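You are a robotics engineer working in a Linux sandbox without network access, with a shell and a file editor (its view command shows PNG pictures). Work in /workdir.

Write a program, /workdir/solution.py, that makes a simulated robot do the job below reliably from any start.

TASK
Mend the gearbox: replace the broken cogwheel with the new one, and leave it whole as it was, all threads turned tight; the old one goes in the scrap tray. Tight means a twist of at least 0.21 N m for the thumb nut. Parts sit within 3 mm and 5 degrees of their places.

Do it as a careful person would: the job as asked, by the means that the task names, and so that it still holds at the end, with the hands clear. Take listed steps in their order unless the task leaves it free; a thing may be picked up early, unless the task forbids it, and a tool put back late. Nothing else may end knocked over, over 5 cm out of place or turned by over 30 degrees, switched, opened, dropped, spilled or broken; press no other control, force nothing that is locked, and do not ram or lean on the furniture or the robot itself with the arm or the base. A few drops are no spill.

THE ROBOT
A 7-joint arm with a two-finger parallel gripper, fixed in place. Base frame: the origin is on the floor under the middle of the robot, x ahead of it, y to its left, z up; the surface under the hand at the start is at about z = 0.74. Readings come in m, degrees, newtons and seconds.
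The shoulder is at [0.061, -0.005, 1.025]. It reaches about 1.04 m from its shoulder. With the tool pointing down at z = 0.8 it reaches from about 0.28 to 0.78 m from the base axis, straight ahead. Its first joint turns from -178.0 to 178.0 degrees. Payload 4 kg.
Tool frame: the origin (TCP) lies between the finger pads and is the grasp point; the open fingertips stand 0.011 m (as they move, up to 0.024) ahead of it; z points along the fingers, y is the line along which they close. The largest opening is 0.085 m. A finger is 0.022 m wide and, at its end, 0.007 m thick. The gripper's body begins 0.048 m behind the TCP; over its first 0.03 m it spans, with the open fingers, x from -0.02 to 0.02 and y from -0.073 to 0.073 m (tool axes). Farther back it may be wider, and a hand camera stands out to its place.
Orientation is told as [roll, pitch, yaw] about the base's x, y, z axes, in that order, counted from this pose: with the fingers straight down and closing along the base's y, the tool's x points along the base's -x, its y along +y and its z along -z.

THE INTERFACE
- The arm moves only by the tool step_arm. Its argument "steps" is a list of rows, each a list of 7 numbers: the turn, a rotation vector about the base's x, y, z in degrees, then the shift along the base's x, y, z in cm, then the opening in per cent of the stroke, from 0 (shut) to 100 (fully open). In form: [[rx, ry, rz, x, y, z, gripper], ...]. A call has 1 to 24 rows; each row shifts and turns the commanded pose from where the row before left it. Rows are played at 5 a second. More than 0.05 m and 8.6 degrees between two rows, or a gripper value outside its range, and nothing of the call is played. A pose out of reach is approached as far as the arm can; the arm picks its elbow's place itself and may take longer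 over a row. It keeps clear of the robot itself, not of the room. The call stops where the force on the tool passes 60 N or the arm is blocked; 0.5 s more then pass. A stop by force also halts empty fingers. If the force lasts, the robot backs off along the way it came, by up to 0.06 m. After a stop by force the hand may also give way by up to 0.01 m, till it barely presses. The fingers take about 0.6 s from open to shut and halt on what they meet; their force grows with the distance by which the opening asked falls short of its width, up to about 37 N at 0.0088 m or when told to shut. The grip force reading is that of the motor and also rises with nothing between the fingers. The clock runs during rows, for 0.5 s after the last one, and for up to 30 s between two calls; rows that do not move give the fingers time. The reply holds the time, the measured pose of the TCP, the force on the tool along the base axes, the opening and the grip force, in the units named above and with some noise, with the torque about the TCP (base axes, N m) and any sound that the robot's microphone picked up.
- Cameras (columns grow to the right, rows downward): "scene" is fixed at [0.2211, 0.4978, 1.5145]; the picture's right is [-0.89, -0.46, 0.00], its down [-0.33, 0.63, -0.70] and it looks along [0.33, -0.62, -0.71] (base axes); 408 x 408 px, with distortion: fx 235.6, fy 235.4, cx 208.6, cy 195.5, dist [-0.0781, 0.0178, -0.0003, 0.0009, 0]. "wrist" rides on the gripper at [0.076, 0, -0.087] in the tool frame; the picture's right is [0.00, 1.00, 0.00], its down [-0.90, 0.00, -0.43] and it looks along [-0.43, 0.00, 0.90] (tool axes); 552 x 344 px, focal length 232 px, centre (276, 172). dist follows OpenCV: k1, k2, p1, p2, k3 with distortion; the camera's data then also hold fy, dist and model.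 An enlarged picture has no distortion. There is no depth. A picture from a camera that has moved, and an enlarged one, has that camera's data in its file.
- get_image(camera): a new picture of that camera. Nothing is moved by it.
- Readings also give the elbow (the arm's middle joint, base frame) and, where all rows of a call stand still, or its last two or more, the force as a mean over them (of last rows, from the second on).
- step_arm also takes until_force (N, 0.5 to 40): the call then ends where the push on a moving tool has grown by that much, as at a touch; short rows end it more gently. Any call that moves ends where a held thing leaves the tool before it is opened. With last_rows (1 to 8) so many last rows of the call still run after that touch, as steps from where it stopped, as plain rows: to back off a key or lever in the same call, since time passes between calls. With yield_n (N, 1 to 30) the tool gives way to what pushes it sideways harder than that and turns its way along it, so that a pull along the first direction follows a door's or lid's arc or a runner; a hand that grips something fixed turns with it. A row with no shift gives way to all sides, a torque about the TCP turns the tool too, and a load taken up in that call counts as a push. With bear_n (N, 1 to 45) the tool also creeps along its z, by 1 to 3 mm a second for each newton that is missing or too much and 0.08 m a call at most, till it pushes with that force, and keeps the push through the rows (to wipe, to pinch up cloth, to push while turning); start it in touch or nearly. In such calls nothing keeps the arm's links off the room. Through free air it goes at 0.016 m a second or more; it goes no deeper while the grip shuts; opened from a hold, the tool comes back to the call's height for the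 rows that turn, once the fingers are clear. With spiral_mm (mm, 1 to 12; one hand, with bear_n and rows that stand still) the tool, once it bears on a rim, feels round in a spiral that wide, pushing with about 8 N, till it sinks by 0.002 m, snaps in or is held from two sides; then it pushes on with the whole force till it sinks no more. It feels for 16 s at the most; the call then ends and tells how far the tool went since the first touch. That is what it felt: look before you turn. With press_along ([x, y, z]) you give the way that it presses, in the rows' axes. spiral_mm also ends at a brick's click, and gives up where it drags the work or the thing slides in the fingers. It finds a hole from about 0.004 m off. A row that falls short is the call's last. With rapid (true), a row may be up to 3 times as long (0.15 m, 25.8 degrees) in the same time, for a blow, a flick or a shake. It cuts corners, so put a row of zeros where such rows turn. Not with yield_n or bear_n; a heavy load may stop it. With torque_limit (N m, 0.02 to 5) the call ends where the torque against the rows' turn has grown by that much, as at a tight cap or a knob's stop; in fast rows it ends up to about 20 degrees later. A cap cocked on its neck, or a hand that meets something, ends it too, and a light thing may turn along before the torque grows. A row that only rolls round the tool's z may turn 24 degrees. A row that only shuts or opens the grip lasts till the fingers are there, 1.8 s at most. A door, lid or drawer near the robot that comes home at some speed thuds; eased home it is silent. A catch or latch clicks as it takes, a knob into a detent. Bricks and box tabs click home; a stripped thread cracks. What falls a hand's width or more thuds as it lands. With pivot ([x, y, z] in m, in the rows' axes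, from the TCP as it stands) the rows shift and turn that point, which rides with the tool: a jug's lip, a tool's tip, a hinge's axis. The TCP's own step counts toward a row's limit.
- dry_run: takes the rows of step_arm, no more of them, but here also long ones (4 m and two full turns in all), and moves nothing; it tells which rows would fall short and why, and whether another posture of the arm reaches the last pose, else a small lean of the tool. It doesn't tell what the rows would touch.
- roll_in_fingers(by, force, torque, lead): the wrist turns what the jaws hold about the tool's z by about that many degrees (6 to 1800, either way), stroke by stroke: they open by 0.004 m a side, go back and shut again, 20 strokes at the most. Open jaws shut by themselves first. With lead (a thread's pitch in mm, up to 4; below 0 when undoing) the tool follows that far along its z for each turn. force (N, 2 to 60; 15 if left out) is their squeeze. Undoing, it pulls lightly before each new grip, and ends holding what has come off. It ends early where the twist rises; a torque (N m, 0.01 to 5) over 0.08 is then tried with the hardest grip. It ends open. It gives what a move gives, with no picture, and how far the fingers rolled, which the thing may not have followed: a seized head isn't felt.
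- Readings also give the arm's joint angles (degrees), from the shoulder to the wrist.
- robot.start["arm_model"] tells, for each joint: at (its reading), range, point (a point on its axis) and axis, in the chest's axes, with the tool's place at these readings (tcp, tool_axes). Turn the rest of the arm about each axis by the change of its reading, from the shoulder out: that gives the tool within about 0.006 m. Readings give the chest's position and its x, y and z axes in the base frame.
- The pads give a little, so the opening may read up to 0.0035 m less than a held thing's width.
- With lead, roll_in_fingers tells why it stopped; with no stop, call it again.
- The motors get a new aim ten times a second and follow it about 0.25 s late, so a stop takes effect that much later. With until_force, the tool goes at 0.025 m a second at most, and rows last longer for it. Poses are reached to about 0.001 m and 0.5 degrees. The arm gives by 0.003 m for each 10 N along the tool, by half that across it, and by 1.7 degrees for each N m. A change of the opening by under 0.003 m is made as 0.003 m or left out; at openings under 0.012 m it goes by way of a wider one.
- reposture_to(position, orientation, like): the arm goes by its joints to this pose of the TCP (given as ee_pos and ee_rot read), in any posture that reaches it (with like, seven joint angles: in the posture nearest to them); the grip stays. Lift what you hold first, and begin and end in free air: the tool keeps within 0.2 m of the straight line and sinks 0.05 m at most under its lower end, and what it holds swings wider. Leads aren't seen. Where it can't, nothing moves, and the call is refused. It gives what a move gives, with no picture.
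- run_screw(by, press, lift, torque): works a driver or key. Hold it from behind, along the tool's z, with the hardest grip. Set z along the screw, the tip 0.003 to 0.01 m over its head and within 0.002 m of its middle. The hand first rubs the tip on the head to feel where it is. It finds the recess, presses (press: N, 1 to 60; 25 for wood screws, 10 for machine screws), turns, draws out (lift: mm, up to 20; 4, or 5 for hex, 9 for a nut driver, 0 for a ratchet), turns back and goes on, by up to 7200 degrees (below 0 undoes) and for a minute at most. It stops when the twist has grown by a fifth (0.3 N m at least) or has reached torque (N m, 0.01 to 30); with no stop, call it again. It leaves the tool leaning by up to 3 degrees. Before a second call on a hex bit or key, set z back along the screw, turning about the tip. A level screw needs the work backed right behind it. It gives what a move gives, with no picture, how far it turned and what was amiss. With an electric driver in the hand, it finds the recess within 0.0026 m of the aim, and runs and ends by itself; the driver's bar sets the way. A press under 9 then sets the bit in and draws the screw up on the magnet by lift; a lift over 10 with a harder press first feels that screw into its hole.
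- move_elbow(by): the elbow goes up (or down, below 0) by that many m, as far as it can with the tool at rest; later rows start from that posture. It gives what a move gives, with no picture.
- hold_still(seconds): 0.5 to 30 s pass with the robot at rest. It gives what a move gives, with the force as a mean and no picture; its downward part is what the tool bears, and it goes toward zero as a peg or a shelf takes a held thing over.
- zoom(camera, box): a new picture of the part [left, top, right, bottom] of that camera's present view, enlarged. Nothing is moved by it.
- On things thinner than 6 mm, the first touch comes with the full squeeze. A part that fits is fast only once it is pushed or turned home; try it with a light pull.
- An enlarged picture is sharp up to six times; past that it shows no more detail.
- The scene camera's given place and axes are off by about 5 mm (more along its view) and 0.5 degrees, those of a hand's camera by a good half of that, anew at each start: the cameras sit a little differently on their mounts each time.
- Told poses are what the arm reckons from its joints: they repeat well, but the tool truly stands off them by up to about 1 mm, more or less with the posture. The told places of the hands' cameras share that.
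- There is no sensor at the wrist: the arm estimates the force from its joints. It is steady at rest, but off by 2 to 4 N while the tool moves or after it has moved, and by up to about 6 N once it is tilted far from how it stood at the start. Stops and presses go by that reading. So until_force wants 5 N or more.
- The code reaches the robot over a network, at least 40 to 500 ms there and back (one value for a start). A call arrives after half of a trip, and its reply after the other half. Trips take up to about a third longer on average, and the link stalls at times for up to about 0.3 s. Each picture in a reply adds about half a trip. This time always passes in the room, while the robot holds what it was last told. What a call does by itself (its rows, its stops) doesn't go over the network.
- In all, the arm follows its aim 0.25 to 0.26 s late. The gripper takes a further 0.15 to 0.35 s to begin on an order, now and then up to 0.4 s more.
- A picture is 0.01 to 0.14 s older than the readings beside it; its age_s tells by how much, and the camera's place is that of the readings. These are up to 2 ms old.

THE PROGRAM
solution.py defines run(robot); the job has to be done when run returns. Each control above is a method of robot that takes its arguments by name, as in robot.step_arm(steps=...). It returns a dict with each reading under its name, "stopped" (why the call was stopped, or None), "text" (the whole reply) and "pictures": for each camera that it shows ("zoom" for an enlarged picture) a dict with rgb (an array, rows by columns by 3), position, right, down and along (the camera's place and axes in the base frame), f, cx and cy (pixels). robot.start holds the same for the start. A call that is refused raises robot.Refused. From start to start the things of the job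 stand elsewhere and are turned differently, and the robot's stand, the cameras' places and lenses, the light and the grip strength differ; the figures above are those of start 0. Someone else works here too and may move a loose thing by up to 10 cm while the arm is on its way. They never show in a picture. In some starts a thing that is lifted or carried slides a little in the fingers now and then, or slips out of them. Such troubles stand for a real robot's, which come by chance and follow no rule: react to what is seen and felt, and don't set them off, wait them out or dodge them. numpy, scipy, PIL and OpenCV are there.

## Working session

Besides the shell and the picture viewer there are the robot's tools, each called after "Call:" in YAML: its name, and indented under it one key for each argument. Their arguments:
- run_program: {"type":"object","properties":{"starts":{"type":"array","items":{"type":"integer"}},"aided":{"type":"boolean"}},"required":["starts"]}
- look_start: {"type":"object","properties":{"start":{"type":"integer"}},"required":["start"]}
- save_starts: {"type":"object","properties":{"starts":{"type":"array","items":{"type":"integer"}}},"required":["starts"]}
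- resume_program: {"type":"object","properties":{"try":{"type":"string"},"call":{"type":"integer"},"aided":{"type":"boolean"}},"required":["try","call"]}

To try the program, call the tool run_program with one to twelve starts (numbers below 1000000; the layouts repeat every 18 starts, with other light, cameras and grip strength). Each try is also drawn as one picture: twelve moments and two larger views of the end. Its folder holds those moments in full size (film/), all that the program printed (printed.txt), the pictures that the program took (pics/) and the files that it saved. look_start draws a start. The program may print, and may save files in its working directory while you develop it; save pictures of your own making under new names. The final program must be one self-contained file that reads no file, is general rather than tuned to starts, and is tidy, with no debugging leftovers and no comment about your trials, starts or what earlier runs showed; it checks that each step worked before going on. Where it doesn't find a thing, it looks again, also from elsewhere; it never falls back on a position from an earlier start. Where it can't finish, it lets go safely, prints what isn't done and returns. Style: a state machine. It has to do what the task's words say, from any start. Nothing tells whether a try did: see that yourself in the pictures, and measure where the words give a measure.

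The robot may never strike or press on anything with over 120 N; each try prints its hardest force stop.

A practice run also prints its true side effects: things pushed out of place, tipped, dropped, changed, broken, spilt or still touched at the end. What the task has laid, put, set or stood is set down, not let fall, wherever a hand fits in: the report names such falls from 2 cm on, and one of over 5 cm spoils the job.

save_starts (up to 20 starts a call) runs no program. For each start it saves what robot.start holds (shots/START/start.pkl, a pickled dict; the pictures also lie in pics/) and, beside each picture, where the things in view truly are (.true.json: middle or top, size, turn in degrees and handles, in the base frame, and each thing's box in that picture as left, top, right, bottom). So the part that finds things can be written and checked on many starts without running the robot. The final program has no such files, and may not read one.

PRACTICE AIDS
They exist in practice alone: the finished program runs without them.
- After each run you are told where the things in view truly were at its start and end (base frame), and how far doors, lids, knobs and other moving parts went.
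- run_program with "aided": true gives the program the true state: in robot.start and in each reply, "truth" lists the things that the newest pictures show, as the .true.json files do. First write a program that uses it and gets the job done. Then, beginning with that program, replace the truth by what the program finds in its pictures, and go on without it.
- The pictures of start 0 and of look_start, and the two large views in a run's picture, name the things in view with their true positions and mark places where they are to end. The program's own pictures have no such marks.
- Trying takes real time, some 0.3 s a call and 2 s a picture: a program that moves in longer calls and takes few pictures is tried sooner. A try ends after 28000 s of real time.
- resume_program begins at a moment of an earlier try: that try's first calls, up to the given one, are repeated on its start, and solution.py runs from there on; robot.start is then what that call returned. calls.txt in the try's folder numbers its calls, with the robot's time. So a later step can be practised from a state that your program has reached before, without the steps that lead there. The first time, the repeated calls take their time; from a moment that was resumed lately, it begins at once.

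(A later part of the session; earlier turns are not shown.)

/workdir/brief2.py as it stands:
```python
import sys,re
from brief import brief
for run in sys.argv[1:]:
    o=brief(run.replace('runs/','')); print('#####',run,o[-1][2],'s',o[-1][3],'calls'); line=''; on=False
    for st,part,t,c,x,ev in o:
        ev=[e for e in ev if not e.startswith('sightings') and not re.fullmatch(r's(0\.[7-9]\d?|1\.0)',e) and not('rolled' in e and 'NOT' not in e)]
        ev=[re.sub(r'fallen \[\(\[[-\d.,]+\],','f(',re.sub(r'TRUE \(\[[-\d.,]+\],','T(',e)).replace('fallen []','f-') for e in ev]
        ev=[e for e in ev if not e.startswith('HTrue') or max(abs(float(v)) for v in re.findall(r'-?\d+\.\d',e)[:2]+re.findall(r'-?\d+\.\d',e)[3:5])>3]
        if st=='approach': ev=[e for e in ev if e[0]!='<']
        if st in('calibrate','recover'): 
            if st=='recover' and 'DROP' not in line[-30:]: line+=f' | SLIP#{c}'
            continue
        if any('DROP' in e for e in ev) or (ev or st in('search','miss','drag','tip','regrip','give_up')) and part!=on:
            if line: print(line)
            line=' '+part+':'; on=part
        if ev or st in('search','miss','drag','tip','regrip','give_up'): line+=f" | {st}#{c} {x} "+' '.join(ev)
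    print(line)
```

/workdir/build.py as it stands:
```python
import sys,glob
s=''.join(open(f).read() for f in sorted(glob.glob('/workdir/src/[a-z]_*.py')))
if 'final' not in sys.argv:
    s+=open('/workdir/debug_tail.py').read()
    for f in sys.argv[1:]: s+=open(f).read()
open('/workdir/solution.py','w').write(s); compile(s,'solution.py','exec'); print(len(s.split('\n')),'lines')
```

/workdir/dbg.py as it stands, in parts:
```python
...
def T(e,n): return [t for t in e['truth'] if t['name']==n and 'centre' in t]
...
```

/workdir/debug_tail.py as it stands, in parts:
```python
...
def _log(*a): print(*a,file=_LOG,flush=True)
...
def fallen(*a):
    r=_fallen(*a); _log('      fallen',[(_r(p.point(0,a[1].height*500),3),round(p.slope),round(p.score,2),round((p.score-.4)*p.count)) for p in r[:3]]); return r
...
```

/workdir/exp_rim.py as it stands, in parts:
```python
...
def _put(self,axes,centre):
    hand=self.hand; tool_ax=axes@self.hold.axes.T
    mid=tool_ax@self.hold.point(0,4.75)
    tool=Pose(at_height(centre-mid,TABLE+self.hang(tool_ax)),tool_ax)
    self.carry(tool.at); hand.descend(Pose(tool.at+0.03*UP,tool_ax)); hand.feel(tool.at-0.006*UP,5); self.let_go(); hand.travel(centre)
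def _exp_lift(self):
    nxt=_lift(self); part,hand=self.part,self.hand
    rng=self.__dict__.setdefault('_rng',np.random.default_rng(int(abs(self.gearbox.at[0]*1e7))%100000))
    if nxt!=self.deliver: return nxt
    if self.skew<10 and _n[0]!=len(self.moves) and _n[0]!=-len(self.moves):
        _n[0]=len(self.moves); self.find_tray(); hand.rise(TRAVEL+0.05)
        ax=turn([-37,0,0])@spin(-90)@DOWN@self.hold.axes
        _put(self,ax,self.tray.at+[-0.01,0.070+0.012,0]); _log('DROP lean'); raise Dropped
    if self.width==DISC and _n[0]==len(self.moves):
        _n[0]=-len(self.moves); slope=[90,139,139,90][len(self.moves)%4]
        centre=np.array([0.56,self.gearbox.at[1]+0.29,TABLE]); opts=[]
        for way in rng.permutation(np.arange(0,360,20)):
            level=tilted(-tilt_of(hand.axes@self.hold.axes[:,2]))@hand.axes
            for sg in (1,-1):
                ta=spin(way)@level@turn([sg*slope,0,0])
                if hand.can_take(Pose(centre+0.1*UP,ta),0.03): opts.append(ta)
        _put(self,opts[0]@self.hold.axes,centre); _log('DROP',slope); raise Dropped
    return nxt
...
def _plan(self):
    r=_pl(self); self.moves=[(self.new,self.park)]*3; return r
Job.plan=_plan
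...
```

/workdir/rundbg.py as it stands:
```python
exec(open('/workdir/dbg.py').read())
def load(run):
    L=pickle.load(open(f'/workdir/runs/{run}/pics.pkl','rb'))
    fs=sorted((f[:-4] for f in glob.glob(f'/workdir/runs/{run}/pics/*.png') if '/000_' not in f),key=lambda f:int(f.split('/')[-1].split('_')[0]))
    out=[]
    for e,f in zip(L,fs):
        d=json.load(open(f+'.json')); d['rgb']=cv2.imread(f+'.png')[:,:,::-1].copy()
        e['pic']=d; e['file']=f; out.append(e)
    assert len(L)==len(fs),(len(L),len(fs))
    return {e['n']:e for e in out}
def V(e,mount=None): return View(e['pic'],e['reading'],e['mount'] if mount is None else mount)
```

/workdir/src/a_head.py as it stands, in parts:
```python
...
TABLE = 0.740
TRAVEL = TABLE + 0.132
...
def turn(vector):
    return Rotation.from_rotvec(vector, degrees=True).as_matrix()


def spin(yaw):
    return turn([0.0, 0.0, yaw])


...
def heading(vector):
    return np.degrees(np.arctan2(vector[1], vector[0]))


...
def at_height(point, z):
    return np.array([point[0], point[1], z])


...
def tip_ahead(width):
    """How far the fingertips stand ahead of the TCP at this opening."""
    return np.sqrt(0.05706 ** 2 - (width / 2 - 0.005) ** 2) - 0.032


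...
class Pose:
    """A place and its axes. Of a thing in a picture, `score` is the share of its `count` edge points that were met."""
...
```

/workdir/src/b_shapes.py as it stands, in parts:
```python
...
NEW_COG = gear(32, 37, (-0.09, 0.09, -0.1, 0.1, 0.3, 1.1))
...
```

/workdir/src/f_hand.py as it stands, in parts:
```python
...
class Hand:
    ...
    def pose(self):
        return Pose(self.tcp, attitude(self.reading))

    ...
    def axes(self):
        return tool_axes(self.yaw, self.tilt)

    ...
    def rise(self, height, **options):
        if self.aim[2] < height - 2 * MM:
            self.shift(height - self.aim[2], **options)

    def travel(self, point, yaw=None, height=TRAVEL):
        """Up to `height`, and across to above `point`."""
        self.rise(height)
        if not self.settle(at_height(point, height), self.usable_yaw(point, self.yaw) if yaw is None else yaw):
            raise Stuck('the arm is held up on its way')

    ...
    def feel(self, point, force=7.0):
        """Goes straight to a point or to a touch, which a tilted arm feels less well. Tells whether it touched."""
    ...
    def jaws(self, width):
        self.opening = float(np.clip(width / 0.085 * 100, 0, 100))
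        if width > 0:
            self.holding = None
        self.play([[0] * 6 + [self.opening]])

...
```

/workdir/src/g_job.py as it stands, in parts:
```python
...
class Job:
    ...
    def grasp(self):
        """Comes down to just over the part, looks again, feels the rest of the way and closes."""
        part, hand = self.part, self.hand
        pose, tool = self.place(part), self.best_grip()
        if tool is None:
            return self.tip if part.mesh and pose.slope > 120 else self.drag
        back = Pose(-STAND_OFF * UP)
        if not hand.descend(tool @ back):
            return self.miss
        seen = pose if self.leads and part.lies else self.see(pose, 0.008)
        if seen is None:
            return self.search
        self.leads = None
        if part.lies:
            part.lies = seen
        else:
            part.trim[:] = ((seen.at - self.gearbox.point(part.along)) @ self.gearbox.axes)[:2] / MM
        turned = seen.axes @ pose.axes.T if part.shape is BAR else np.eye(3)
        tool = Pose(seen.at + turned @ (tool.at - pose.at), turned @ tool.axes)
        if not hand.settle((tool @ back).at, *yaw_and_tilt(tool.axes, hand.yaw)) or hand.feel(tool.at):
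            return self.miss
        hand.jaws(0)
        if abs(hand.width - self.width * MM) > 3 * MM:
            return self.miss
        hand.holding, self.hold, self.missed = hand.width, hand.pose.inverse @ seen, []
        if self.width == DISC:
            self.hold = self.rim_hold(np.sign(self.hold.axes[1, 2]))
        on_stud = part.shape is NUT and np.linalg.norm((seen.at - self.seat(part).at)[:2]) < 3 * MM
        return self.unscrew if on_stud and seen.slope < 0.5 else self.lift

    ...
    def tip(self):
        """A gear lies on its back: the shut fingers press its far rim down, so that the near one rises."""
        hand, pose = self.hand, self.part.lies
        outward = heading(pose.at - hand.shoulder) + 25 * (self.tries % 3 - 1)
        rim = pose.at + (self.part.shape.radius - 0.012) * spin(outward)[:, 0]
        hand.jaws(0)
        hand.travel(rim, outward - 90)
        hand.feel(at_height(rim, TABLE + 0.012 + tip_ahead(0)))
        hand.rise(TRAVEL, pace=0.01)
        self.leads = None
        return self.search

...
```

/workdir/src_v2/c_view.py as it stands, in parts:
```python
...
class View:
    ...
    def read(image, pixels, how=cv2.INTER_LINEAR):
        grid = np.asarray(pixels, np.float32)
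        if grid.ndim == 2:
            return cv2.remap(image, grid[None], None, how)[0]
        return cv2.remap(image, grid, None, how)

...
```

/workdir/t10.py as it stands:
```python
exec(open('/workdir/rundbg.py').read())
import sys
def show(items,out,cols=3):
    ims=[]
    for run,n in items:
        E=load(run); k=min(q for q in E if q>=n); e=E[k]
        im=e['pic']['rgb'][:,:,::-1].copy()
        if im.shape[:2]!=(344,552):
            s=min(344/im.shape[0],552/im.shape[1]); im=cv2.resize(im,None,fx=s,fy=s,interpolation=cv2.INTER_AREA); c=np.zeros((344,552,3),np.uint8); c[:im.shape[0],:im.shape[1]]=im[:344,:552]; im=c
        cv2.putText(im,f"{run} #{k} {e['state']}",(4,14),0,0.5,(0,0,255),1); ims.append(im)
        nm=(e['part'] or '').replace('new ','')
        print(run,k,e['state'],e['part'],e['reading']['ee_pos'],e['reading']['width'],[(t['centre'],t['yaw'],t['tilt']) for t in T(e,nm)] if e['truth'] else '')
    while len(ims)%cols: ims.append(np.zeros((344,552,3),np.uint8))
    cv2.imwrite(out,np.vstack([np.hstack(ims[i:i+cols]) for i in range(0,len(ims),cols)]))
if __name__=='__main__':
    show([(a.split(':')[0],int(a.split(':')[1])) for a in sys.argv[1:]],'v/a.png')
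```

Call:
run_program:
  starts: [18,27]
  aided: true

```text
start 18: the program ran to its end; ended at 621 s after 293 calls; force stops 0; side effects: none; picture: runs/028_start18/film.png
truly, at the start (base frame, m): gearbox base middle [0.534, 0.016, 0.777], turned -110.0 degrees; pinion gear middle [0.552, 0.065, 0.789], turned -110.0 degrees; cogwheel middle [0.624, 0.259, 0.758], turned 69.0 degrees; output gear middle [0.513, -0.041, 0.782], turned -110.0 degrees; bearing bar middle [0.534, 0.016, 0.801], turned -110.0 degrees; thumb nut middle [0.574, 0.124, 0.813], turned -110.0 degrees; thumb nut middle [0.495, -0.092, 0.813], turned -110.0 degrees; hand wheel middle [0.552, 0.065, 0.818], turned -110.0 degrees; broken cogwheel middle [0.532, 0.008, 0.777], turned -110.0 degrees; scrap tray top [0.658, -0.22, 0.744], turned -90.0 degrees
truly, at the end (base frame, m): gearbox base middle [0.534, 0.016, 0.777], turned -110.0 degrees; pinion gear middle [0.552, 0.065, 0.789], turned -110.0 degrees; cogwheel middle [0.508, -0.279, 0.758], turned 133.0 degrees; output gear middle [0.513, -0.041, 0.782], turned -110.0 degrees; bearing bar middle [0.534, 0.016, 0.801], turned -110.0 degrees; thumb nut middle [0.574, 0.124, 0.813], turned -110.0 degrees; thumb nut middle [0.495, -0.092, 0.813], turned -110.0 degrees; hand wheel middle [0.552, 0.065, 0.818], turned -110.0 degrees; broken cogwheel middle [0.532, 0.008, 0.777], turned -110.0 degrees; scrap tray top [0.658, -0.221, 0.744], turned -90.0 degrees; yellow plug middle [0.515, -0.38, 0.747], turned -90.0 degrees; red plug middle [0.514, -0.43, 0.747], turned -90.0 degrees; scrap tray middle [0.658, -0.221, 0.755], turned -90.0 degrees

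start 27: the program ran to its end; ended at 806 s after 390 calls; force stops 0; side effects: none; picture: runs/028_start27/film.png
truly, at the start (base frame, m): gearbox base middle [0.62, 0.039, 0.777], turned -53.0 degrees; pinion gear middle [0.588, 0.08, 0.789], turned -53.0 degrees; cogwheel middle [0.568, 0.319, 0.758], turned 117.0 degrees; output gear middle [0.657, -0.01, 0.782], turned -53.0 degrees; bearing bar middle [0.62, 0.039, 0.801], turned -53.0 degrees; thumb nut middle [0.69, -0.053, 0.813], turned -53.0 degrees; hand wheel middle [0.588, 0.08, 0.818], turned -53.0 degrees; broken cogwheel middle [0.625, 0.032, 0.777], turned -53.0 degrees; scrap tray top [0.658, -0.22, 0.744], turned -90.0 degrees
truly, at the end (base frame, m): gearbox base middle [0.62, 0.039, 0.777], turned -53.0 degrees; cogwheel middle [0.44, -0.3, 0.758], turned -54.0 degrees; bearing bar middle [0.62, 0.039, 0.801], turned -53.0 degrees; hand wheel middle [0.588, 0.08, 0.818], turned -53.0 degrees; scrap tray top [0.658, -0.222, 0.744], turned -90.0 degrees; yellow plug middle [0.515, -0.38, 0.747], turned -90.0 degrees; red plug middle [0.514, -0.43, 0.747], turned -90.0 degrees; scrap tray middle [0.658, -0.222, 0.755], turned -90.0 degrees
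```

```bash
cd /workdir; python3 brief2.py runs/028_* | cut -c1-900
```

```text
##### runs/028_start18 601.9 s 280 calls
 new cogwheel: | miss#27   | search#29  T(0,[-300,-30,18]) f(0,0.82,380)] f(0,0.91,452)] | lift#55  #56:left the tool | SLIP#56 | search#57  T(0,[-301,-28,18]) f(0,0.84,397)] f(0,0.9,447)]
 new cogwheel: | lift#87  DROP lean | search#106  T(23,[81,152,34]) f(22,0.78,337) f(23,0.86,412)] | grasp#126  <yaw+80 tilt23 cam-0.4 sw0 room41>
 new cogwheel: | lift#157  DROP lean | search#178  T(23,[82,152,34]) f(23,0.75,312) f(23,0.78,344)] | grasp#200  <yaw+80 tilt23 cam-0.4 sw0 room41>
 new cogwheel: | lift#231  DROP lean | search#249  T(23,[82,152,34]) f(22,0.77,333) f(23,0.87,420)] | grasp#272  <yaw+80 tilt23 cam-0.4 sw0 room41>
##### runs/028_start27 761.9 s 364 calls
 new cogwheel: | lift#26  DROP lean | search#45  T(31,[148,-77,38]) f(30,0.76,324)] f(30,0.74,307)] | grasp#64  <None> <yaw+9 tilt49 cam+0.1 sw78 room2>
 new cogwheel: | lift#70  DROP 90 | search#85  T(140,[-299,140,21]) f(140,0.83,343) f(140,0.89,393) | grasp#108  <None> <yaw-30 tilt52 cam+0.3 sw96 room96> | park#116  <yaw-9 tilt55 cam+0.0 slope35 room88> f(0,0.9,450)]
 new cogwheel: | lift#151  DROP lean | search#170  T(32,[150,-78,38]) f(32,0.72,289)] f(32,0.73,293)] | grasp#190  <None> <yaw+12 tilt53 cam+0.1 sw84 room6>
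 new cogwheel: | lift#197  DROP 139 | search#213  T(140,[-272,119,21]) f(140,0.74,271) f(140,0.75,281) | grasp#233  <None> <yaw-96 tilt50 cam-0.0 sw90 room57> | park#241  <yaw+14 tilt55 cam+0.0 slope35 room76> f(0,0.93,471)]
 new cogwheel: | lift#276  DROP lean | search#294  T(30,[150,-77,37]) f(30,0.75,313)] f(30,0.76,320)] | grasp#314  <None> <yaw+9 tilt49 cam+0.1 sw78 room1>
 new cogwheel: | lift#320  DROP 139 | search#336  T(140,[-276,127,21]) f(140,0.76,284) f(140,0.82,337) | grasp#355  <None> <yaw+17 tilt50 cam-0.0 sw90 room118> | park#364  <yaw-10 tilt55 cam+0.0 slope35 room88> f(0,0.88,434)]
```

```bash
cd /workdir && python3 - <<'E'
s=open('exp_rim.py').read()
s=s.replace("_put(self,opts[0]@self.hold.axes,centre); _log('DROP',slope); raise Dropped",
"""_put(self,opts[0]@self.hold.axes,centre); hand.jaws(0)
        o=heading(centre-hand.shoulder); rim=centre-0.024*spin(o+rng.uniform(-30,30))[:,0]; hand.travel(rim,o-90); hand.feel(at_height(rim,TABLE+0.012+tip_ahead(0))); hand.rise(TRAVEL,pace=0.01)
        _log('DROP',slope); raise Dropped""").replace("[90,139,139,90]","[139]*4").replace("[(self.new,self.park)]*3","[(self.new,self.park)]*2")
s=s.replace("slope=[139]*4[len(self.moves)%4]","slope=139")
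open('exp_rim2.py','w').write(s)
E
python3 build.py exp_rim2.py
```

```text
1690 lines
```

Call:
run_program:
  starts: [27]
  aided: true

```text
start 27: the program ran to its end; ended at 898 s after 398 calls; force stops 0; side effects: none; picture: runs/029_start27/film.png
truly, at the start (base frame, m): gearbox base middle [0.62, 0.039, 0.777], turned -53.0 degrees; pinion gear middle [0.588, 0.08, 0.789], turned -53.0 degrees; cogwheel middle [0.568, 0.319, 0.758], turned 117.0 degrees; output gear middle [0.657, -0.01, 0.782], turned -53.0 degrees; bearing bar middle [0.62, 0.039, 0.801], turned -53.0 degrees; thumb nut middle [0.69, -0.053, 0.813], turned -53.0 degrees; hand wheel middle [0.588, 0.08, 0.818], turned -53.0 degrees; broken cogwheel middle [0.625, 0.032, 0.777], turned -53.0 degrees; scrap tray top [0.658, -0.22, 0.744], turned -90.0 degrees
truly, at the end (base frame, m): gearbox base middle [0.62, 0.039, 0.777], turned -53.0 degrees; pinion gear middle [0.588, 0.08, 0.789], turned -53.0 degrees; cogwheel middle [0.438, 0.259, 0.761], turned 66.0 degrees; output gear middle [0.657, -0.01, 0.782], turned -53.0 degrees; bearing bar middle [0.62, 0.039, 0.801], turned -53.0 degrees; thumb nut middle [0.55, 0.13, 0.813], turned -53.0 degrees; thumb nut middle [0.69, -0.053, 0.813], turned -53.0 degrees; hand wheel middle [0.588, 0.08, 0.818], turned -53.0 degrees; broken cogwheel middle [0.625, 0.032, 0.777], turned -53.0 degrees; scrap tray top [0.658, -0.22, 0.744], turned -90.0 degrees; scrap tray middle [0.658, -0.22, 0.755], turned -90.0 degrees; leaflet middle [0.905, 0.065, 0.873], turned -79.0 degrees
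Not finished: too many tries with the new cogwheel.
Not done: park the new cogwheel.
```

```bash
cd /workdir; python3 brief2.py runs/029_* | cut -c1-900
```

```text
##### runs/029_start27 889.2 s 393 calls
 new cogwheel: | lift#24  DROP lean | search#42  T(31,[149,-77,38]) f(31,0.77,328)] f(31,0.78,338)] | grasp#61  <None> <yaw+9 tilt54 cam+0.1 sw84 room3>
 new cogwheel: | lift#68  DROP 139 | search#91  T(140,[-284,135,21]) f(140,0.85,359) f(140,0.9,400) | grasp#112  <None> <None> | tip#112   | search#120  T(140,[-288,109,21]) f(140,0.81,331) f(140,0.81,328) | grasp#142  <None> <yaw-64 tilt50 cam+0.0 sw90 room72> | park#150  <yaw+16 tilt55 cam+0.0 slope35 room82> f(0,0.91,453)]
 new cogwheel: | lift#185  DROP lean | search#204  T(31,[149,-77,38]) f(31,0.76,323)] f(30,0.75,313)] | grasp#224  <None> <yaw+9 tilt54 cam+0.1 sw84 room2>
 new cogwheel: | lift#231  DROP 139 | search#256  T(140,[-283,131,21]) f(140,0.86,367) f(140,0.89,391) | grasp#279  <None> <None> | tip#279   | search#285  T(140,[-281,104,21]) f(140,0.78,308) f(140,0.88,383) | grasp#305  <None> <None> | tip#305   | search#312  T(140,[-287,76,21]) f(140,0.79,310) f(140,0.86,371) | grasp#332  <None> <None> | tip#332   | search#337  T(140,[-287,74,21]) f(140,0.81,328) f(140,0.89,392) | grasp#359  <None> <None> | tip#359   | search#365  T(140,[-278,38,21]) f(140,0.77,295) f(140,0.88,382) | grasp#388  <None> <None> | tip#388   | search#393   | give_up#393 too many tries with the new cogwheel 
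```

```bash
cd /workdir && cat > t36.py <<'E'
exec(open('/workdir/rundbg.py').read())
E=load('029_start27'); ks=sorted(E); 
z=[k for k in ks if E[k]['kind']=='zoom' and E[k]['state']=='search' and k>250]
for i in range(0,len(z)-3,4):
    es=[E[k] for k in z[i:i+4]]; vs=[V(e) for e in es]; c=np.array(T(es[0],'cogwheel')[0]['centre'])
    gs=[Pose(c+[0,0,.012],turn(140*spin(a)[:,0])@spin(b)) for a in range(0,360,15) for b in (0,5)]
    r=fallen(vs,NEW_COG,gs,es[0]['white'])
    if r: print(z[i],c,'raised rim heading',round(heading(r[0].axes[:,2])),'outward',round(heading(c-[.06,0,0])),round(r[0].slope))
E
python3 t36.py; awk '/#279 /{p=1} p{print} /#285 /{exit}' runs/029_start27/log.txt | cut -c1-200
```

```text
    #279 2 593.5 [0.544, 0.3335, 0.872] e [0.1, 0.0, 0.0] [0.1, 0.3, -10.2] F [0.0, 2.0, -1.0] w 0.0297 0.1 j [-46.0, 68.0, 112.0] 
== grasp new cogwheel 593.5 call 279
      choose None
      choose None
== tip new cogwheel 593.5 call 279
    #280 1 594.7 [0.5439, 0.3335, 0.8721] e [0.0, 0.0, 0.1] [0.1, 0.3, -10.2] F [0.0, 2.0, -1.0] w 0.0 25.3 j [-46.0, 68.0, 112.0] 
    #281 4 596.1 [0.5585, 0.3588, 0.8714] e [0.1, 0.5, -0.6] [0.1, 0.4, -30.1] F [0.0, 1.0, 1.0] w 0.0 25.0 j [-41.0, 60.0, 95.0] 
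    #282 20 599.3 [0.5614, 0.3609, 0.8248] e [3.0, 2.6, 48.0] [0.7, 0.1, -30.1] F [0.0, 1.0, -1.0] w 0.0 25.6 j [-40.0, 64.0, 94.0] ['stopped in row 13: the force on the tool changed by as much as was
    #283 10 602.2 [0.5592, 0.3588, 0.7839] e [0.8, 0.5, 7.1] [0.1, -0.1, -30.4] F [1.0, 1.0, -1.0] w 0.0 25.5 j [-38.0, 65.0, 92.0] ['stopped in row 10: the force on the tool changed by as much as was
    #284 2 603.5 [0.5588, 0.3585, 0.7834] e [0.4, 0.2, 6.6] [0.1, 0.0, -30.4] F [1.0, 2.0, 0.0] w 0.0 25.8 j [-38.0, 65.0, 92.0] ['stopped in row 2: the force on the tool changed by as much as was ask
    #285 9 605.9 [0.5587, 0.3582, 0.8716] e [-0.1, -0.3, -0.4] [0.1, 0.0, -30.4] F [1.0, 1.0, -0.0] w 0.0 25.3 j [-40.0, 61.0, 95.0] 
```

```bash
cd /workdir && python3 t10.py 029_start27:275 029_start27:300 029_start27:328 029_start27:355 029_start27:384 029_start27:136 >/dev/null; python3 - <<'E'
exec(open('/workdir/rundbg.py').read())
E=load('029_start27')
print([(k,e['kind'][0],e['state'][:3],T(e,'cogwheel') and (T(e,'cogwheel')[0]['centre'][:2],T(e,'cogwheel')[0]['yaw'])) for k,e in E.items() if k>250 and e['kind']=='zoom'][::4])
E
```

```text
[(268, 'z', 'sea', ([0.553, 0.342], 61.0)), (296, 'z', 'sea', ([0.532, 0.324], 60.0)), (324, 'z', 'sea', ([0.506, 0.312], 60.0)), (351, 'z', 'sea', ([0.505, 0.311], 60.0)), (380, 'z', 'sea', ([0.482, 0.282], 62.0))]
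```

View /workdir/v/a.png

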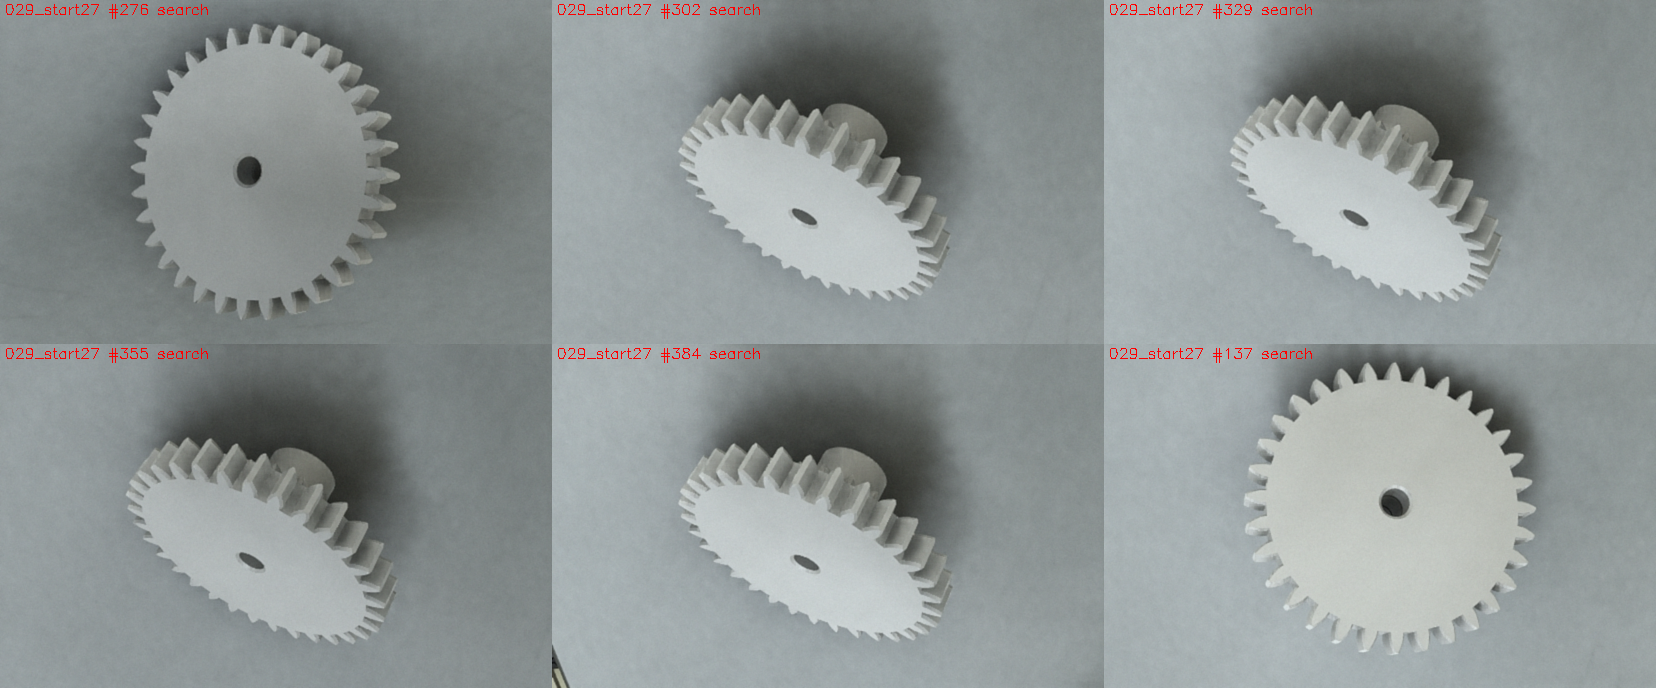

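```bash
cd /workdir && python3 - <<'E'
def sub(f,a,b,n=1):
    s=open(f).read(); assert s.count(a)==n,(f,a,s.count(a)); open(f,'w').write(s.replace(a,b))
G='src/g_job.py'
sub(G,"part.mesh and pose.slope > 120","part.mesh and pose.slope > 170")
sub(G,"A gear lies on its back: the shut","A gear stands on its hub: the shut")
sub(G,"heading(pose.at - hand.shoulder) + 25 * (self.tries % 3 - 1)","heading(pose.at - hand.shoulder)")
E
python3 build.py
```

```text
1645 lines
```

Call:
run_program:
  starts: [120,121,122,123,124,125,126,127,128,129,130,131]
  aided: true

```text
start 120: the program ran to its end; ended at 946 s after 518 calls; force stops 0; side effects: none; picture: runs/030_start120/film.png
truly, at the start (base frame, m): gearbox base middle [0.564, 0.073, 0.777], turned -151.0 degrees; pinion gear middle [0.609, 0.099, 0.789], turned -151.0 degrees; cogwheel middle [0.642, 0.422, 0.758], turned 5.0 degrees; output gear middle [0.511, 0.043, 0.782], turned -151.0 degrees; bearing bar middle [0.564, 0.073, 0.801], turned -151.0 degrees; thumb nut middle [0.664, 0.13, 0.813], turned -151.0 degrees; thumb nut middle [0.464, 0.017, 0.813], turned -151.0 degrees; hand wheel middle [0.609, 0.099, 0.818], turned -151.0 degrees; broken cogwheel middle [0.557, 0.069, 0.777], turned -151.0 degrees; scrap tray top [0.658, -0.17, 0.744], turned -90.0 degrees
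truly, at the end (base frame, m): gearbox base middle [0.563, 0.073, 0.777], turned -150.0 degrees; pinion gear middle [0.608, 0.099, 0.789], turned -151.0 degrees; cogwheel middle [0.556, 0.069, 0.777], turned 7.0 degrees; output gear middle [0.51, 0.043, 0.782], turned -151.0 degrees; bearing bar middle [0.563, 0.073, 0.801], turned -151.0 degrees; thumb nut middle [0.663, 0.13, 0.813], turned 5.0 degrees; thumb nut middle [0.463, 0.016, 0.813], turned -63.0 degrees; hand wheel middle [0.608, 0.099, 0.818], turned -150.0 degrees; broken cogwheel middle [0.658, -0.169, 0.762], turned 164.0 degrees; scrap tray top [0.658, -0.17, 0.744], turned -90.0 degrees; scrap tray middle [0.658, -0.17, 0.755], turned -90.0 degrees; leaflet middle [0.849, 0.119, 0.873], turned -91.0 degrees
The gearbox is mended.

start 121: the program ran to its end; ended at 923 s after 546 calls; force stops 0; side effects: none; picture: runs/030_start121/film.png
truly, at the start (base frame, m): gearbox base middle [0.551, 0.128, 0.777], turned -51.0 degrees; pinion gear middle [0.518, 0.168, 0.789], turned -51.0 degrees; cogwheel middle [0.582, 0.391, 0.758], turned 99.0 degrees; output gear middle [0.59, 0.08, 0.782], turned -51.0 degrees; bearing bar middle [0.551, 0.128, 0.801], turned -51.0 degrees; thumb nut middle [0.478, 0.217, 0.813], turned -51.0 degrees; hand wheel middle [0.518, 0.168, 0.818], turned -51.0 degrees; broken cogwheel middle [0.556, 0.121, 0.777], turned -51.0 degrees; scrap tray top [0.658, -0.22, 0.744], turned -90.0 degrees
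truly, at the end (base frame, m): gearbox base middle [0.551, 0.128, 0.777], turned -51.0 degrees; pinion gear middle [0.518, 0.168, 0.789], turned -58.0 degrees; cogwheel middle [0.556, 0.122, 0.777], turned 99.0 degrees; output gear middle [0.59, 0.08, 0.782], turned -50.0 degrees; bearing bar middle [0.551, 0.128, 0.801], turned -51.0 degrees; thumb nut middle [0.478, 0.217, 0.813], turned -64.0 degrees; thumb nut middle [0.624, 0.039, 0.813], turned -134.0 degrees; hand wheel middle [0.518, 0.168, 0.818], turned -51.0 degrees; broken cogwheel middle [0.659, -0.22, 0.762], turned -20.0 degrees; scrap tray top [0.658, -0.22, 0.744], turned -90.0 degrees; scrap tray middle [0.658, -0.22, 0.755], turned -90.0 degrees; leaflet middle [0.914, -0.008, 0.873], turned -81.0 degrees
The gearbox is mended.

start 122: the program ran to its end; ended at 1007 s after 536 calls; force stops 0; side effects: none; picture: runs/030_start122/film.png
truly, at the start (base frame, m): gearbox base middle [0.721, 0.099, 0.777], turned -82.0 degrees; pinion gear middle [0.714, 0.151, 0.789], turned -82.0 degrees; cogwheel middle [0.521, 0.327, 0.758], turned -36.0 degrees; output gear middle [0.73, 0.038, 0.782], turned -82.0 degrees; bearing bar middle [0.721, 0.099, 0.801], turned -82.0 degrees; thumb nut middle [0.704, 0.213, 0.813], turned -82.0 degrees; thumb nut middle [0.738, -0.015, 0.813], turned -82.0 degrees; hand wheel middle [0.714, 0.151, 0.818], turned -82.0 degrees; broken cogwheel middle [0.722, 0.091, 0.777], turned -82.0 degrees; scrap tray top [0.611, -0.151, 0.744], turned -179.0 degrees; scrap tray middle [0.611, -0.151, 0.755], turned -179.0 degrees
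truly, at the end (base frame, m): gearbox base middle [0.721, 0.099, 0.777], turned -82.0 degrees; pinion gear middle [0.714, 0.15, 0.789], turned -82.0 degrees; cogwheel middle [0.722, 0.09, 0.777], turned -36.0 degrees; output gear middle [0.73, 0.038, 0.782], turned -78.0 degrees; bearing bar middle [0.721, 0.099, 0.801], turned -82.0 degrees; thumb nut middle [0.705, 0.213, 0.813], turned -60.0 degrees; thumb nut middle [0.738, -0.015, 0.813], turned 143.0 degrees; hand wheel middle [0.714, 0.15, 0.818], turned -82.0 degrees; broken cogwheel middle [0.612, -0.151, 0.762], turned 164.0 degrees; scrap tray top [0.611, -0.151, 0.744], turned -179.0 degrees; scrap tray middle [0.611, -0.151, 0.755], turned -179.0 degrees; leaflet middle [0.928, 0.029, 0.873], turned -88.0 degrees
The gearbox is mended.

start 123: the program ran to its end; ended at 1016 s after 566 calls; force stops 0; side effects: none; picture: runs/030_start123/film.png
truly, at the start (base frame, m): gearbox base middle [0.613, -0.006, 0.777], turned -18.0 degrees; pinion gear middle [0.563, 0.01, 0.789], turned -18.0 degrees; cogwheel middle [0.524, 0.307, 0.758], turned 124.0 degrees; output gear middle [0.671, -0.025, 0.782], turned -18.0 degrees; bearing bar middle [0.613, -0.006, 0.801], turned -18.0 degrees; thumb nut middle [0.503, 0.029, 0.813], turned -18.0 degrees; thumb nut middle [0.722, -0.042, 0.813], turned -18.0 degrees; hand wheel middle [0.563, 0.01, 0.818], turned -18.0 degrees; broken cogwheel middle [0.621, -0.009, 0.777], turned -18.0 degrees; scrap tray top [0.708, -0.27, 0.744], turned -90.0 degrees; scrap tray middle [0.708, -0.27, 0.755], turned -90.0 degrees; leaflet middle [0.939, -0.029, 0.873], turned -90.0 degrees
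truly, at the end (base frame, m): gearbox base middle [0.612, -0.006, 0.777], turned -18.0 degrees; pinion gear middle [0.563, 0.01, 0.789], turned -18.0 degrees; cogwheel middle [0.62, -0.009, 0.777], turned 128.0 degrees; output gear middle [0.671, -0.025, 0.782], turned -14.0 degrees; bearing bar middle [0.613, -0.006, 0.801], turned -18.0 degrees; thumb nut middle [0.503, 0.029, 0.813], turned 179.0 degrees; thumb nut middle [0.722, -0.042, 0.813], turned -177.0 degrees; hand wheel middle [0.563, 0.01, 0.818], turned 62.0 degrees; broken cogwheel middle [0.71, -0.27, 0.762], turned -22.0 degrees; scrap tray top [0.708, -0.27, 0.744], turned -90.0 degrees; scrap tray middle [0.708, -0.27, 0.755], turned -90.0 degrees; leaflet middle [0.939, -0.029, 0.873], turned -90.0 degrees
The gearbox is mended.

start 124: the program ran to its end; ended at 971 s after 529 calls; force stops 0; side effects: none; picture: runs/030_start124/film.png
truly, at the start (base frame, m): gearbox base middle [0.628, 0.122, 0.777], turned -98.0 degrees; pinion gear middle [0.635, 0.173, 0.789], turned -98.0 degrees; cogwheel middle [0.593, 0.391, 0.758], turned 139.0 degrees; output gear middle [0.619, 0.061, 0.782], turned -98.0 degrees; bearing bar middle [0.628, 0.122, 0.801], turned -98.0 degrees; thumb nut middle [0.644, 0.235, 0.813], turned -98.0 degrees; thumb nut middle [0.611, 0.008, 0.813], turned -98.0 degrees; hand wheel middle [0.635, 0.173, 0.818], turned -98.0 degrees; broken cogwheel middle [0.627, 0.113, 0.777], turned -98.0 degrees; scrap tray top [0.658, -0.17, 0.744], turned -90.0 degrees
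truly, at the end (base frame, m): gearbox base middle [0.628, 0.122, 0.777], turned -98.0 degrees; pinion gear middle [0.635, 0.173, 0.789], turned -103.0 degrees; cogwheel middle [0.627, 0.113, 0.777], turned 141.0 degrees; output gear middle [0.619, 0.061, 0.782], turned -90.0 degrees; bearing bar middle [0.628, 0.122, 0.801], turned -98.0 degrees; thumb nut middle [0.611, 0.008, 0.813], turned -111.0 degrees; hand wheel middle [0.635, 0.173, 0.818], turned -98.0 degrees; broken cogwheel middle [0.659, -0.17, 0.762], turned 165.0 degrees; scrap tray top [0.658, -0.17, 0.744], turned -90.0 degrees; scrap tray middle [0.658, -0.17, 0.755], turned -90.0 degrees; leaflet middle [0.842, 0.125, 0.873], turned -91.0 degrees; yellow plug middle [0.516, -0.33, 0.747], turned -90.0 degrees
The gearbox is mended.

start 125: the program ran to its end; ended at 908 s after 536 calls; force stops 0; side effects: none; picture: runs/030_start125/film.png
truly, at the start (base frame, m): gearbox base middle [0.684, 0.028, 0.777], turned -75.0 degrees; pinion gear middle [0.67, 0.078, 0.789], turned -75.0 degrees; cogwheel middle [0.652, 0.314, 0.758], turned 14.0 degrees; output gear middle [0.699, -0.032, 0.782], turned -75.0 degrees; bearing bar middle [0.684, 0.028, 0.801], turned -75.0 degrees; thumb nut middle [0.654, 0.139, 0.813], turned -75.0 degrees; thumb nut middle [0.713, -0.083, 0.813], turned -75.0 degrees; hand wheel middle [0.67, 0.078, 0.818], turned -75.0 degrees; broken cogwheel middle [0.686, 0.02, 0.777], turned -75.0 degrees; scrap tray top [0.808, -0.22, 0.744], turned -90.0 degrees; scrap tray middle [0.808, -0.22, 0.755], turned -90.0 degrees; yellow plug middle [0.666, -0.38, 0.747], turned -90.0 degrees; red plug middle [0.664, -0.43, 0.747], turned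 -90.0 degrees
truly, at the end (base frame, m): gearbox base middle [0.684, 0.027, 0.777], turned -75.0 degrees; pinion gear middle [0.671, 0.078, 0.789], turned -74.0 degrees; cogwheel middle [0.686, 0.019, 0.777], turned 14.0 degrees; output gear middle [0.699, -0.032, 0.782], turned -68.0 degrees; bearing bar middle [0.684, 0.027, 0.801], turned -75.0 degrees; thumb nut middle [0.655, 0.138, 0.813], turned -68.0 degrees; thumb nut middle [0.713, -0.084, 0.813], turned -117.0 degrees; hand wheel middle [0.671, 0.078, 0.818], turned -75.0 degrees; broken cogwheel middle [0.807, -0.218, 0.762], turned -16.0 degrees; scrap tray top [0.808, -0.22, 0.744], turned -90.0 degrees
The gearbox is mended.

start 126: the program ran to its end; ended at 842 s after 517 calls; force stops 0; side effects: none; picture: runs/030_start126/film.png
truly, at the start (base frame, m): gearbox base middle [0.534, 0.016, 0.777], turned -110.0 degrees; pinion gear middle [0.552, 0.065, 0.789], turned -110.0 degrees; cogwheel middle [0.624, 0.259, 0.758], turned 69.0 degrees; output gear middle [0.513, -0.041, 0.782], turned -110.0 degrees; bearing bar middle [0.534, 0.016, 0.801], turned -110.0 degrees; thumb nut middle [0.574, 0.124, 0.813], turned -110.0 degrees; thumb nut middle [0.495, -0.092, 0.813], turned -110.0 degrees; hand wheel middle [0.552, 0.065, 0.818], turned -110.0 degrees; broken cogwheel middle [0.532, 0.008, 0.777], turned -110.0 degrees; scrap tray top [0.658, -0.22, 0.744], turned -90.0 degrees
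truly, at the end (base frame, m): gearbox base middle [0.535, 0.016, 0.777], turned -110.0 degrees; pinion gear middle [0.552, 0.065, 0.789], turned -109.0 degrees; cogwheel middle [0.532, 0.008, 0.777], turned 69.0 degrees; output gear middle [0.514, -0.042, 0.782], turned -110.0 degrees; bearing bar middle [0.535, 0.016, 0.801], turned -110.0 degrees; thumb nut middle [0.574, 0.124, 0.813], turned -34.0 degrees; thumb nut middle [0.495, -0.092, 0.813], turned 155.0 degrees; hand wheel middle [0.552, 0.065, 0.818], turned -110.0 degrees; broken cogwheel middle [0.659, -0.221, 0.762], turned 159.0 degrees; scrap tray top [0.658, -0.22, 0.744], turned -90.0 degrees; scrap tray middle [0.658, -0.22, 0.755], turned -90.0 degrees; leaflet middle [0.872, 0.037, 0.873], turned -82.0 degrees
The gearbox is mended.

start 127: the program ran to its end; ended at 1126 s after 589 calls; force stops 0; side effects: none; picture: runs/030_start127/film.png
truly, at the start (base frame, m): gearbox base middle [0.628, 0.011, 0.777], turned -75.0 degrees; pinion gear middle [0.614, 0.061, 0.789], turned -75.0 degrees; cogwheel middle [0.538, 0.36, 0.758], turned 121.0 degrees; output gear middle [0.644, -0.048, 0.782], turned -75.0 degrees; bearing bar middle [0.628, 0.011, 0.801], turned -75.0 degrees; thumb nut middle [0.597, 0.122, 0.813], turned -75.0 degrees; thumb nut middle [0.659, -0.1, 0.813], turned -75.0 degrees; hand wheel middle [0.614, 0.061, 0.818], turned -75.0 degrees; broken cogwheel middle [0.63, 0.003, 0.777], turned -75.0 degrees; scrap tray top [0.708, -0.27, 0.744], turned -90.0 degrees; yellow plug middle [0.565, -0.43, 0.747], turned -90.0 degrees; red plug middle [0.564, -0.48, 0.747], turned -90.0 degrees; scrap tray middle [0.708, -0.27, 0.755], turned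 -90.0 degrees
truly, at the end (base frame, m): gearbox base middle [0.628, 0.011, 0.777], turned -74.0 degrees; pinion gear middle [0.614, 0.061, 0.789], turned -74.0 degrees; cogwheel middle [0.63, 0.003, 0.777], turned 129.0 degrees; output gear middle [0.644, -0.048, 0.782], turned -74.0 degrees; bearing bar middle [0.628, 0.011, 0.801], turned -74.0 degrees; thumb nut middle [0.597, 0.122, 0.813], turned -66.0 degrees; thumb nut middle [0.659, -0.1, 0.813], turned -121.0 degrees; hand wheel middle [0.614, 0.061, 0.818], turned -74.0 degrees; broken cogwheel middle [0.709, -0.27, 0.762], turned -23.0 degrees; scrap tray top [0.708, -0.27, 0.744], turned -90.0 degrees; scrap tray middle [0.708, -0.27, 0.755], turned -90.0 degrees
The gearbox is mended.

start 128: the program ran to its end; ended at 1152 s after 626 calls; force stops 0; side effects: none; picture: runs/030_start128/film.png
truly, at the start (base frame, m): gearbox base middle [0.678, -0.037, 0.777], turned -85.0 degrees; pinion gear middle [0.674, 0.014, 0.789], turned -85.0 degrees; cogwheel middle [0.59, 0.225, 0.758], turned 108.0 degrees; output gear middle [0.684, -0.098, 0.782], turned -85.0 degrees; bearing bar middle [0.678, -0.037, 0.801], turned -85.0 degrees; thumb nut middle [0.668, 0.077, 0.813], turned -85.0 degrees; thumb nut middle [0.688, -0.152, 0.813], turned -85.0 degrees; hand wheel middle [0.674, 0.014, 0.818], turned -85.0 degrees; broken cogwheel middle [0.679, -0.046, 0.777], turned -85.0 degrees; scrap tray top [0.758, -0.32, 0.744], turned -90.0 degrees; scrap tray middle [0.758, -0.32, 0.755], turned -90.0 degrees; yellow plug middle [0.616, -0.48, 0.747], turned -90.0 degrees
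truly, at the end (base frame, m): gearbox base middle [0.678, -0.038, 0.777], turned -85.0 degrees; pinion gear middle [0.674, 0.014, 0.789], turned -91.0 degrees; cogwheel middle [0.679, -0.046, 0.777], turned 110.0 degrees; output gear middle [0.684, -0.098, 0.782], turned -80.0 degrees; bearing bar middle [0.678, -0.038, 0.801], turned -85.0 degrees; thumb nut middle [0.668, 0.077, 0.813], turned -72.0 degrees; thumb nut middle [0.688, -0.152, 0.813], turned -114.0 degrees; hand wheel middle [0.674, 0.014, 0.818], turned -79.0 degrees; broken cogwheel middle [0.757, -0.32, 0.762], turned -24.0 degrees; scrap tray top [0.758, -0.32, 0.744], turned -90.0 degrees
The gearbox is mended.

start 129: the program ran to its end; ended at 1876 s after 887 calls; force stops 0; side effects: none; picture: runs/030_start129/film.png
truly, at the start (base frame, m): gearbox base middle [0.704, 0.166, 0.777], turned -107.0 degrees; pinion gear middle [0.72, 0.216, 0.789], turned -107.0 degrees; cogwheel middle [0.531, 0.411, 0.758], turned 87.0 degrees; output gear middle [0.686, 0.108, 0.782], turned -107.0 degrees; bearing bar middle [0.704, 0.166, 0.801], turned -107.0 degrees; thumb nut middle [0.738, 0.276, 0.813], turned -107.0 degrees; thumb nut middle [0.67, 0.056, 0.813], turned -107.0 degrees; hand wheel middle [0.72, 0.216, 0.818], turned -107.0 degrees; broken cogwheel middle [0.702, 0.158, 0.777], turned -107.0 degrees; scrap tray top [0.708, -0.17, 0.744], turned -90.0 degrees
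truly, at the end (base frame, m): gearbox base middle [0.702, 0.168, 0.777], turned -106.0 degrees; pinion gear middle [0.717, 0.217, 0.789], turned -105.0 degrees; cogwheel middle [0.7, 0.16, 0.777], turned 96.0 degrees; output gear middle [0.685, 0.109, 0.782], turned -106.0 degrees; bearing bar middle [0.702, 0.168, 0.801], turned -106.0 degrees; thumb nut middle [0.734, 0.278, 0.818], turned -86.0 degrees; thumb nut middle [0.56, -0.114, 0.747], turned -120.0 degrees; hand wheel middle [0.5, 0.278, 0.748], turned -107.0 degrees; broken cogwheel middle [0.709, -0.171, 0.762], turned 166.0 degrees; scrap tray top [0.708, -0.17, 0.744], turned -90.0 degrees; scrap tray middle [0.708, -0.17, 0.755], turned -90.0 degrees; yellow plug middle [0.566, -0.33, 0.747], turned -90.0 degrees
Not finished: a thumb nut does not get tight.
Not done: insert the thumb nut.
Not done: insert the thumb nut.
Not done: insert the hand wheel.

start 130: the program ran to its end; ended at 1194 s after 628 calls; force stops 0; side effects: none; picture: runs/030_start130/film.png
truly, at the start (base frame, m): gearbox base middle [0.631, -0.058, 0.777], turned -125.0 degrees; pinion gear middle [0.661, -0.016, 0.789], turned -125.0 degrees; cogwheel middle [0.614, 0.322, 0.758], turned -2.0 degrees; output gear middle [0.596, -0.109, 0.782], turned -125.0 degrees; bearing bar middle [0.631, -0.058, 0.801], turned -125.0 degrees; thumb nut middle [0.697, 0.036, 0.813], turned -125.0 degrees; thumb nut middle [0.566, -0.153, 0.813], turned -125.0 degrees; hand wheel middle [0.661, -0.016, 0.818], turned -125.0 degrees; broken cogwheel middle [0.626, -0.065, 0.777], turned -125.0 degrees; scrap tray top [0.758, -0.32, 0.744], turned -90.0 degrees; yellow plug middle [0.616, -0.48, 0.747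], turned -90.0 degrees
truly, at the end (base frame, m): gearbox base middle [0.631, -0.058, 0.777], turned -125.0 degrees; pinion gear middle [0.661, -0.016, 0.789], turned 54.0 degrees; cogwheel middle [0.627, -0.065, 0.777], turned -91.0 degrees; output gear middle [0.596, -0.109, 0.782], turned -117.0 degrees; bearing bar middle [0.632, -0.058, 0.801], turned -125.0 degrees; thumb nut middle [0.697, 0.036, 0.813], turned -53.0 degrees; thumb nut middle [0.566, -0.153, 0.813], turned -115.0 degrees; hand wheel middle [0.661, -0.016, 0.818], turned -124.0 degrees; broken cogwheel middle [0.757, -0.319, 0.762], turned 155.0 degrees; scrap tray top [0.758, -0.32, 0.744], turned -90.0 degrees
The gearbox is mended.

start 131: the program ran to its end; ended at 1162 s after 646 calls; force stops 0; side effects: none; picture: runs/030_start131/film.png
truly, at the start (base frame, m): gearbox base middle [0.58, -0.206, 0.777], turned -73.0 degrees; pinion gear middle [0.565, -0.156, 0.789], turned -73.0 degrees; cogwheel middle [0.668, 0.107, 0.758], turned 173.0 degrees; output gear middle [0.598, -0.265, 0.782], turned -73.0 degrees; bearing bar middle [0.58, -0.206, 0.801], turned -73.0 degrees; thumb nut middle [0.546, -0.096, 0.813], turned -73.0 degrees; thumb nut middle [0.614, -0.316, 0.813], turned -73.0 degrees; hand wheel middle [0.565, -0.156, 0.818], turned -73.0 degrees; broken cogwheel middle [0.583, -0.214, 0.777], turned -73.0 degrees; scrap tray top [0.758, -0.32, 0.744], turned -90.0 degrees
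truly, at the end (base frame, m): gearbox base middle [0.58, -0.205, 0.777], turned -72.0 degrees; pinion gear middle [0.565, -0.156, 0.789], turned -72.0 degrees; cogwheel middle [0.583, -0.213, 0.777], turned 176.0 degrees; output gear middle [0.599, -0.264, 0.782], turned -69.0 degrees; bearing bar middle [0.581, -0.205, 0.801], turned -72.0 degrees; thumb nut middle [0.546, -0.096, 0.813], turned -126.0 degrees; thumb nut middle [0.615, -0.315, 0.813], turned 165.0 degrees; hand wheel middle [0.565, -0.156, 0.818], turned -73.0 degrees; broken cogwheel middle [0.756, -0.319, 0.762], turned -24.0 degrees; scrap tray top [0.758, -0.32, 0.744], turned -90.0 degrees; leaflet middle [0.939, 0.063, 0.873], turned -74.0 degrees
The gearbox is mended.
```

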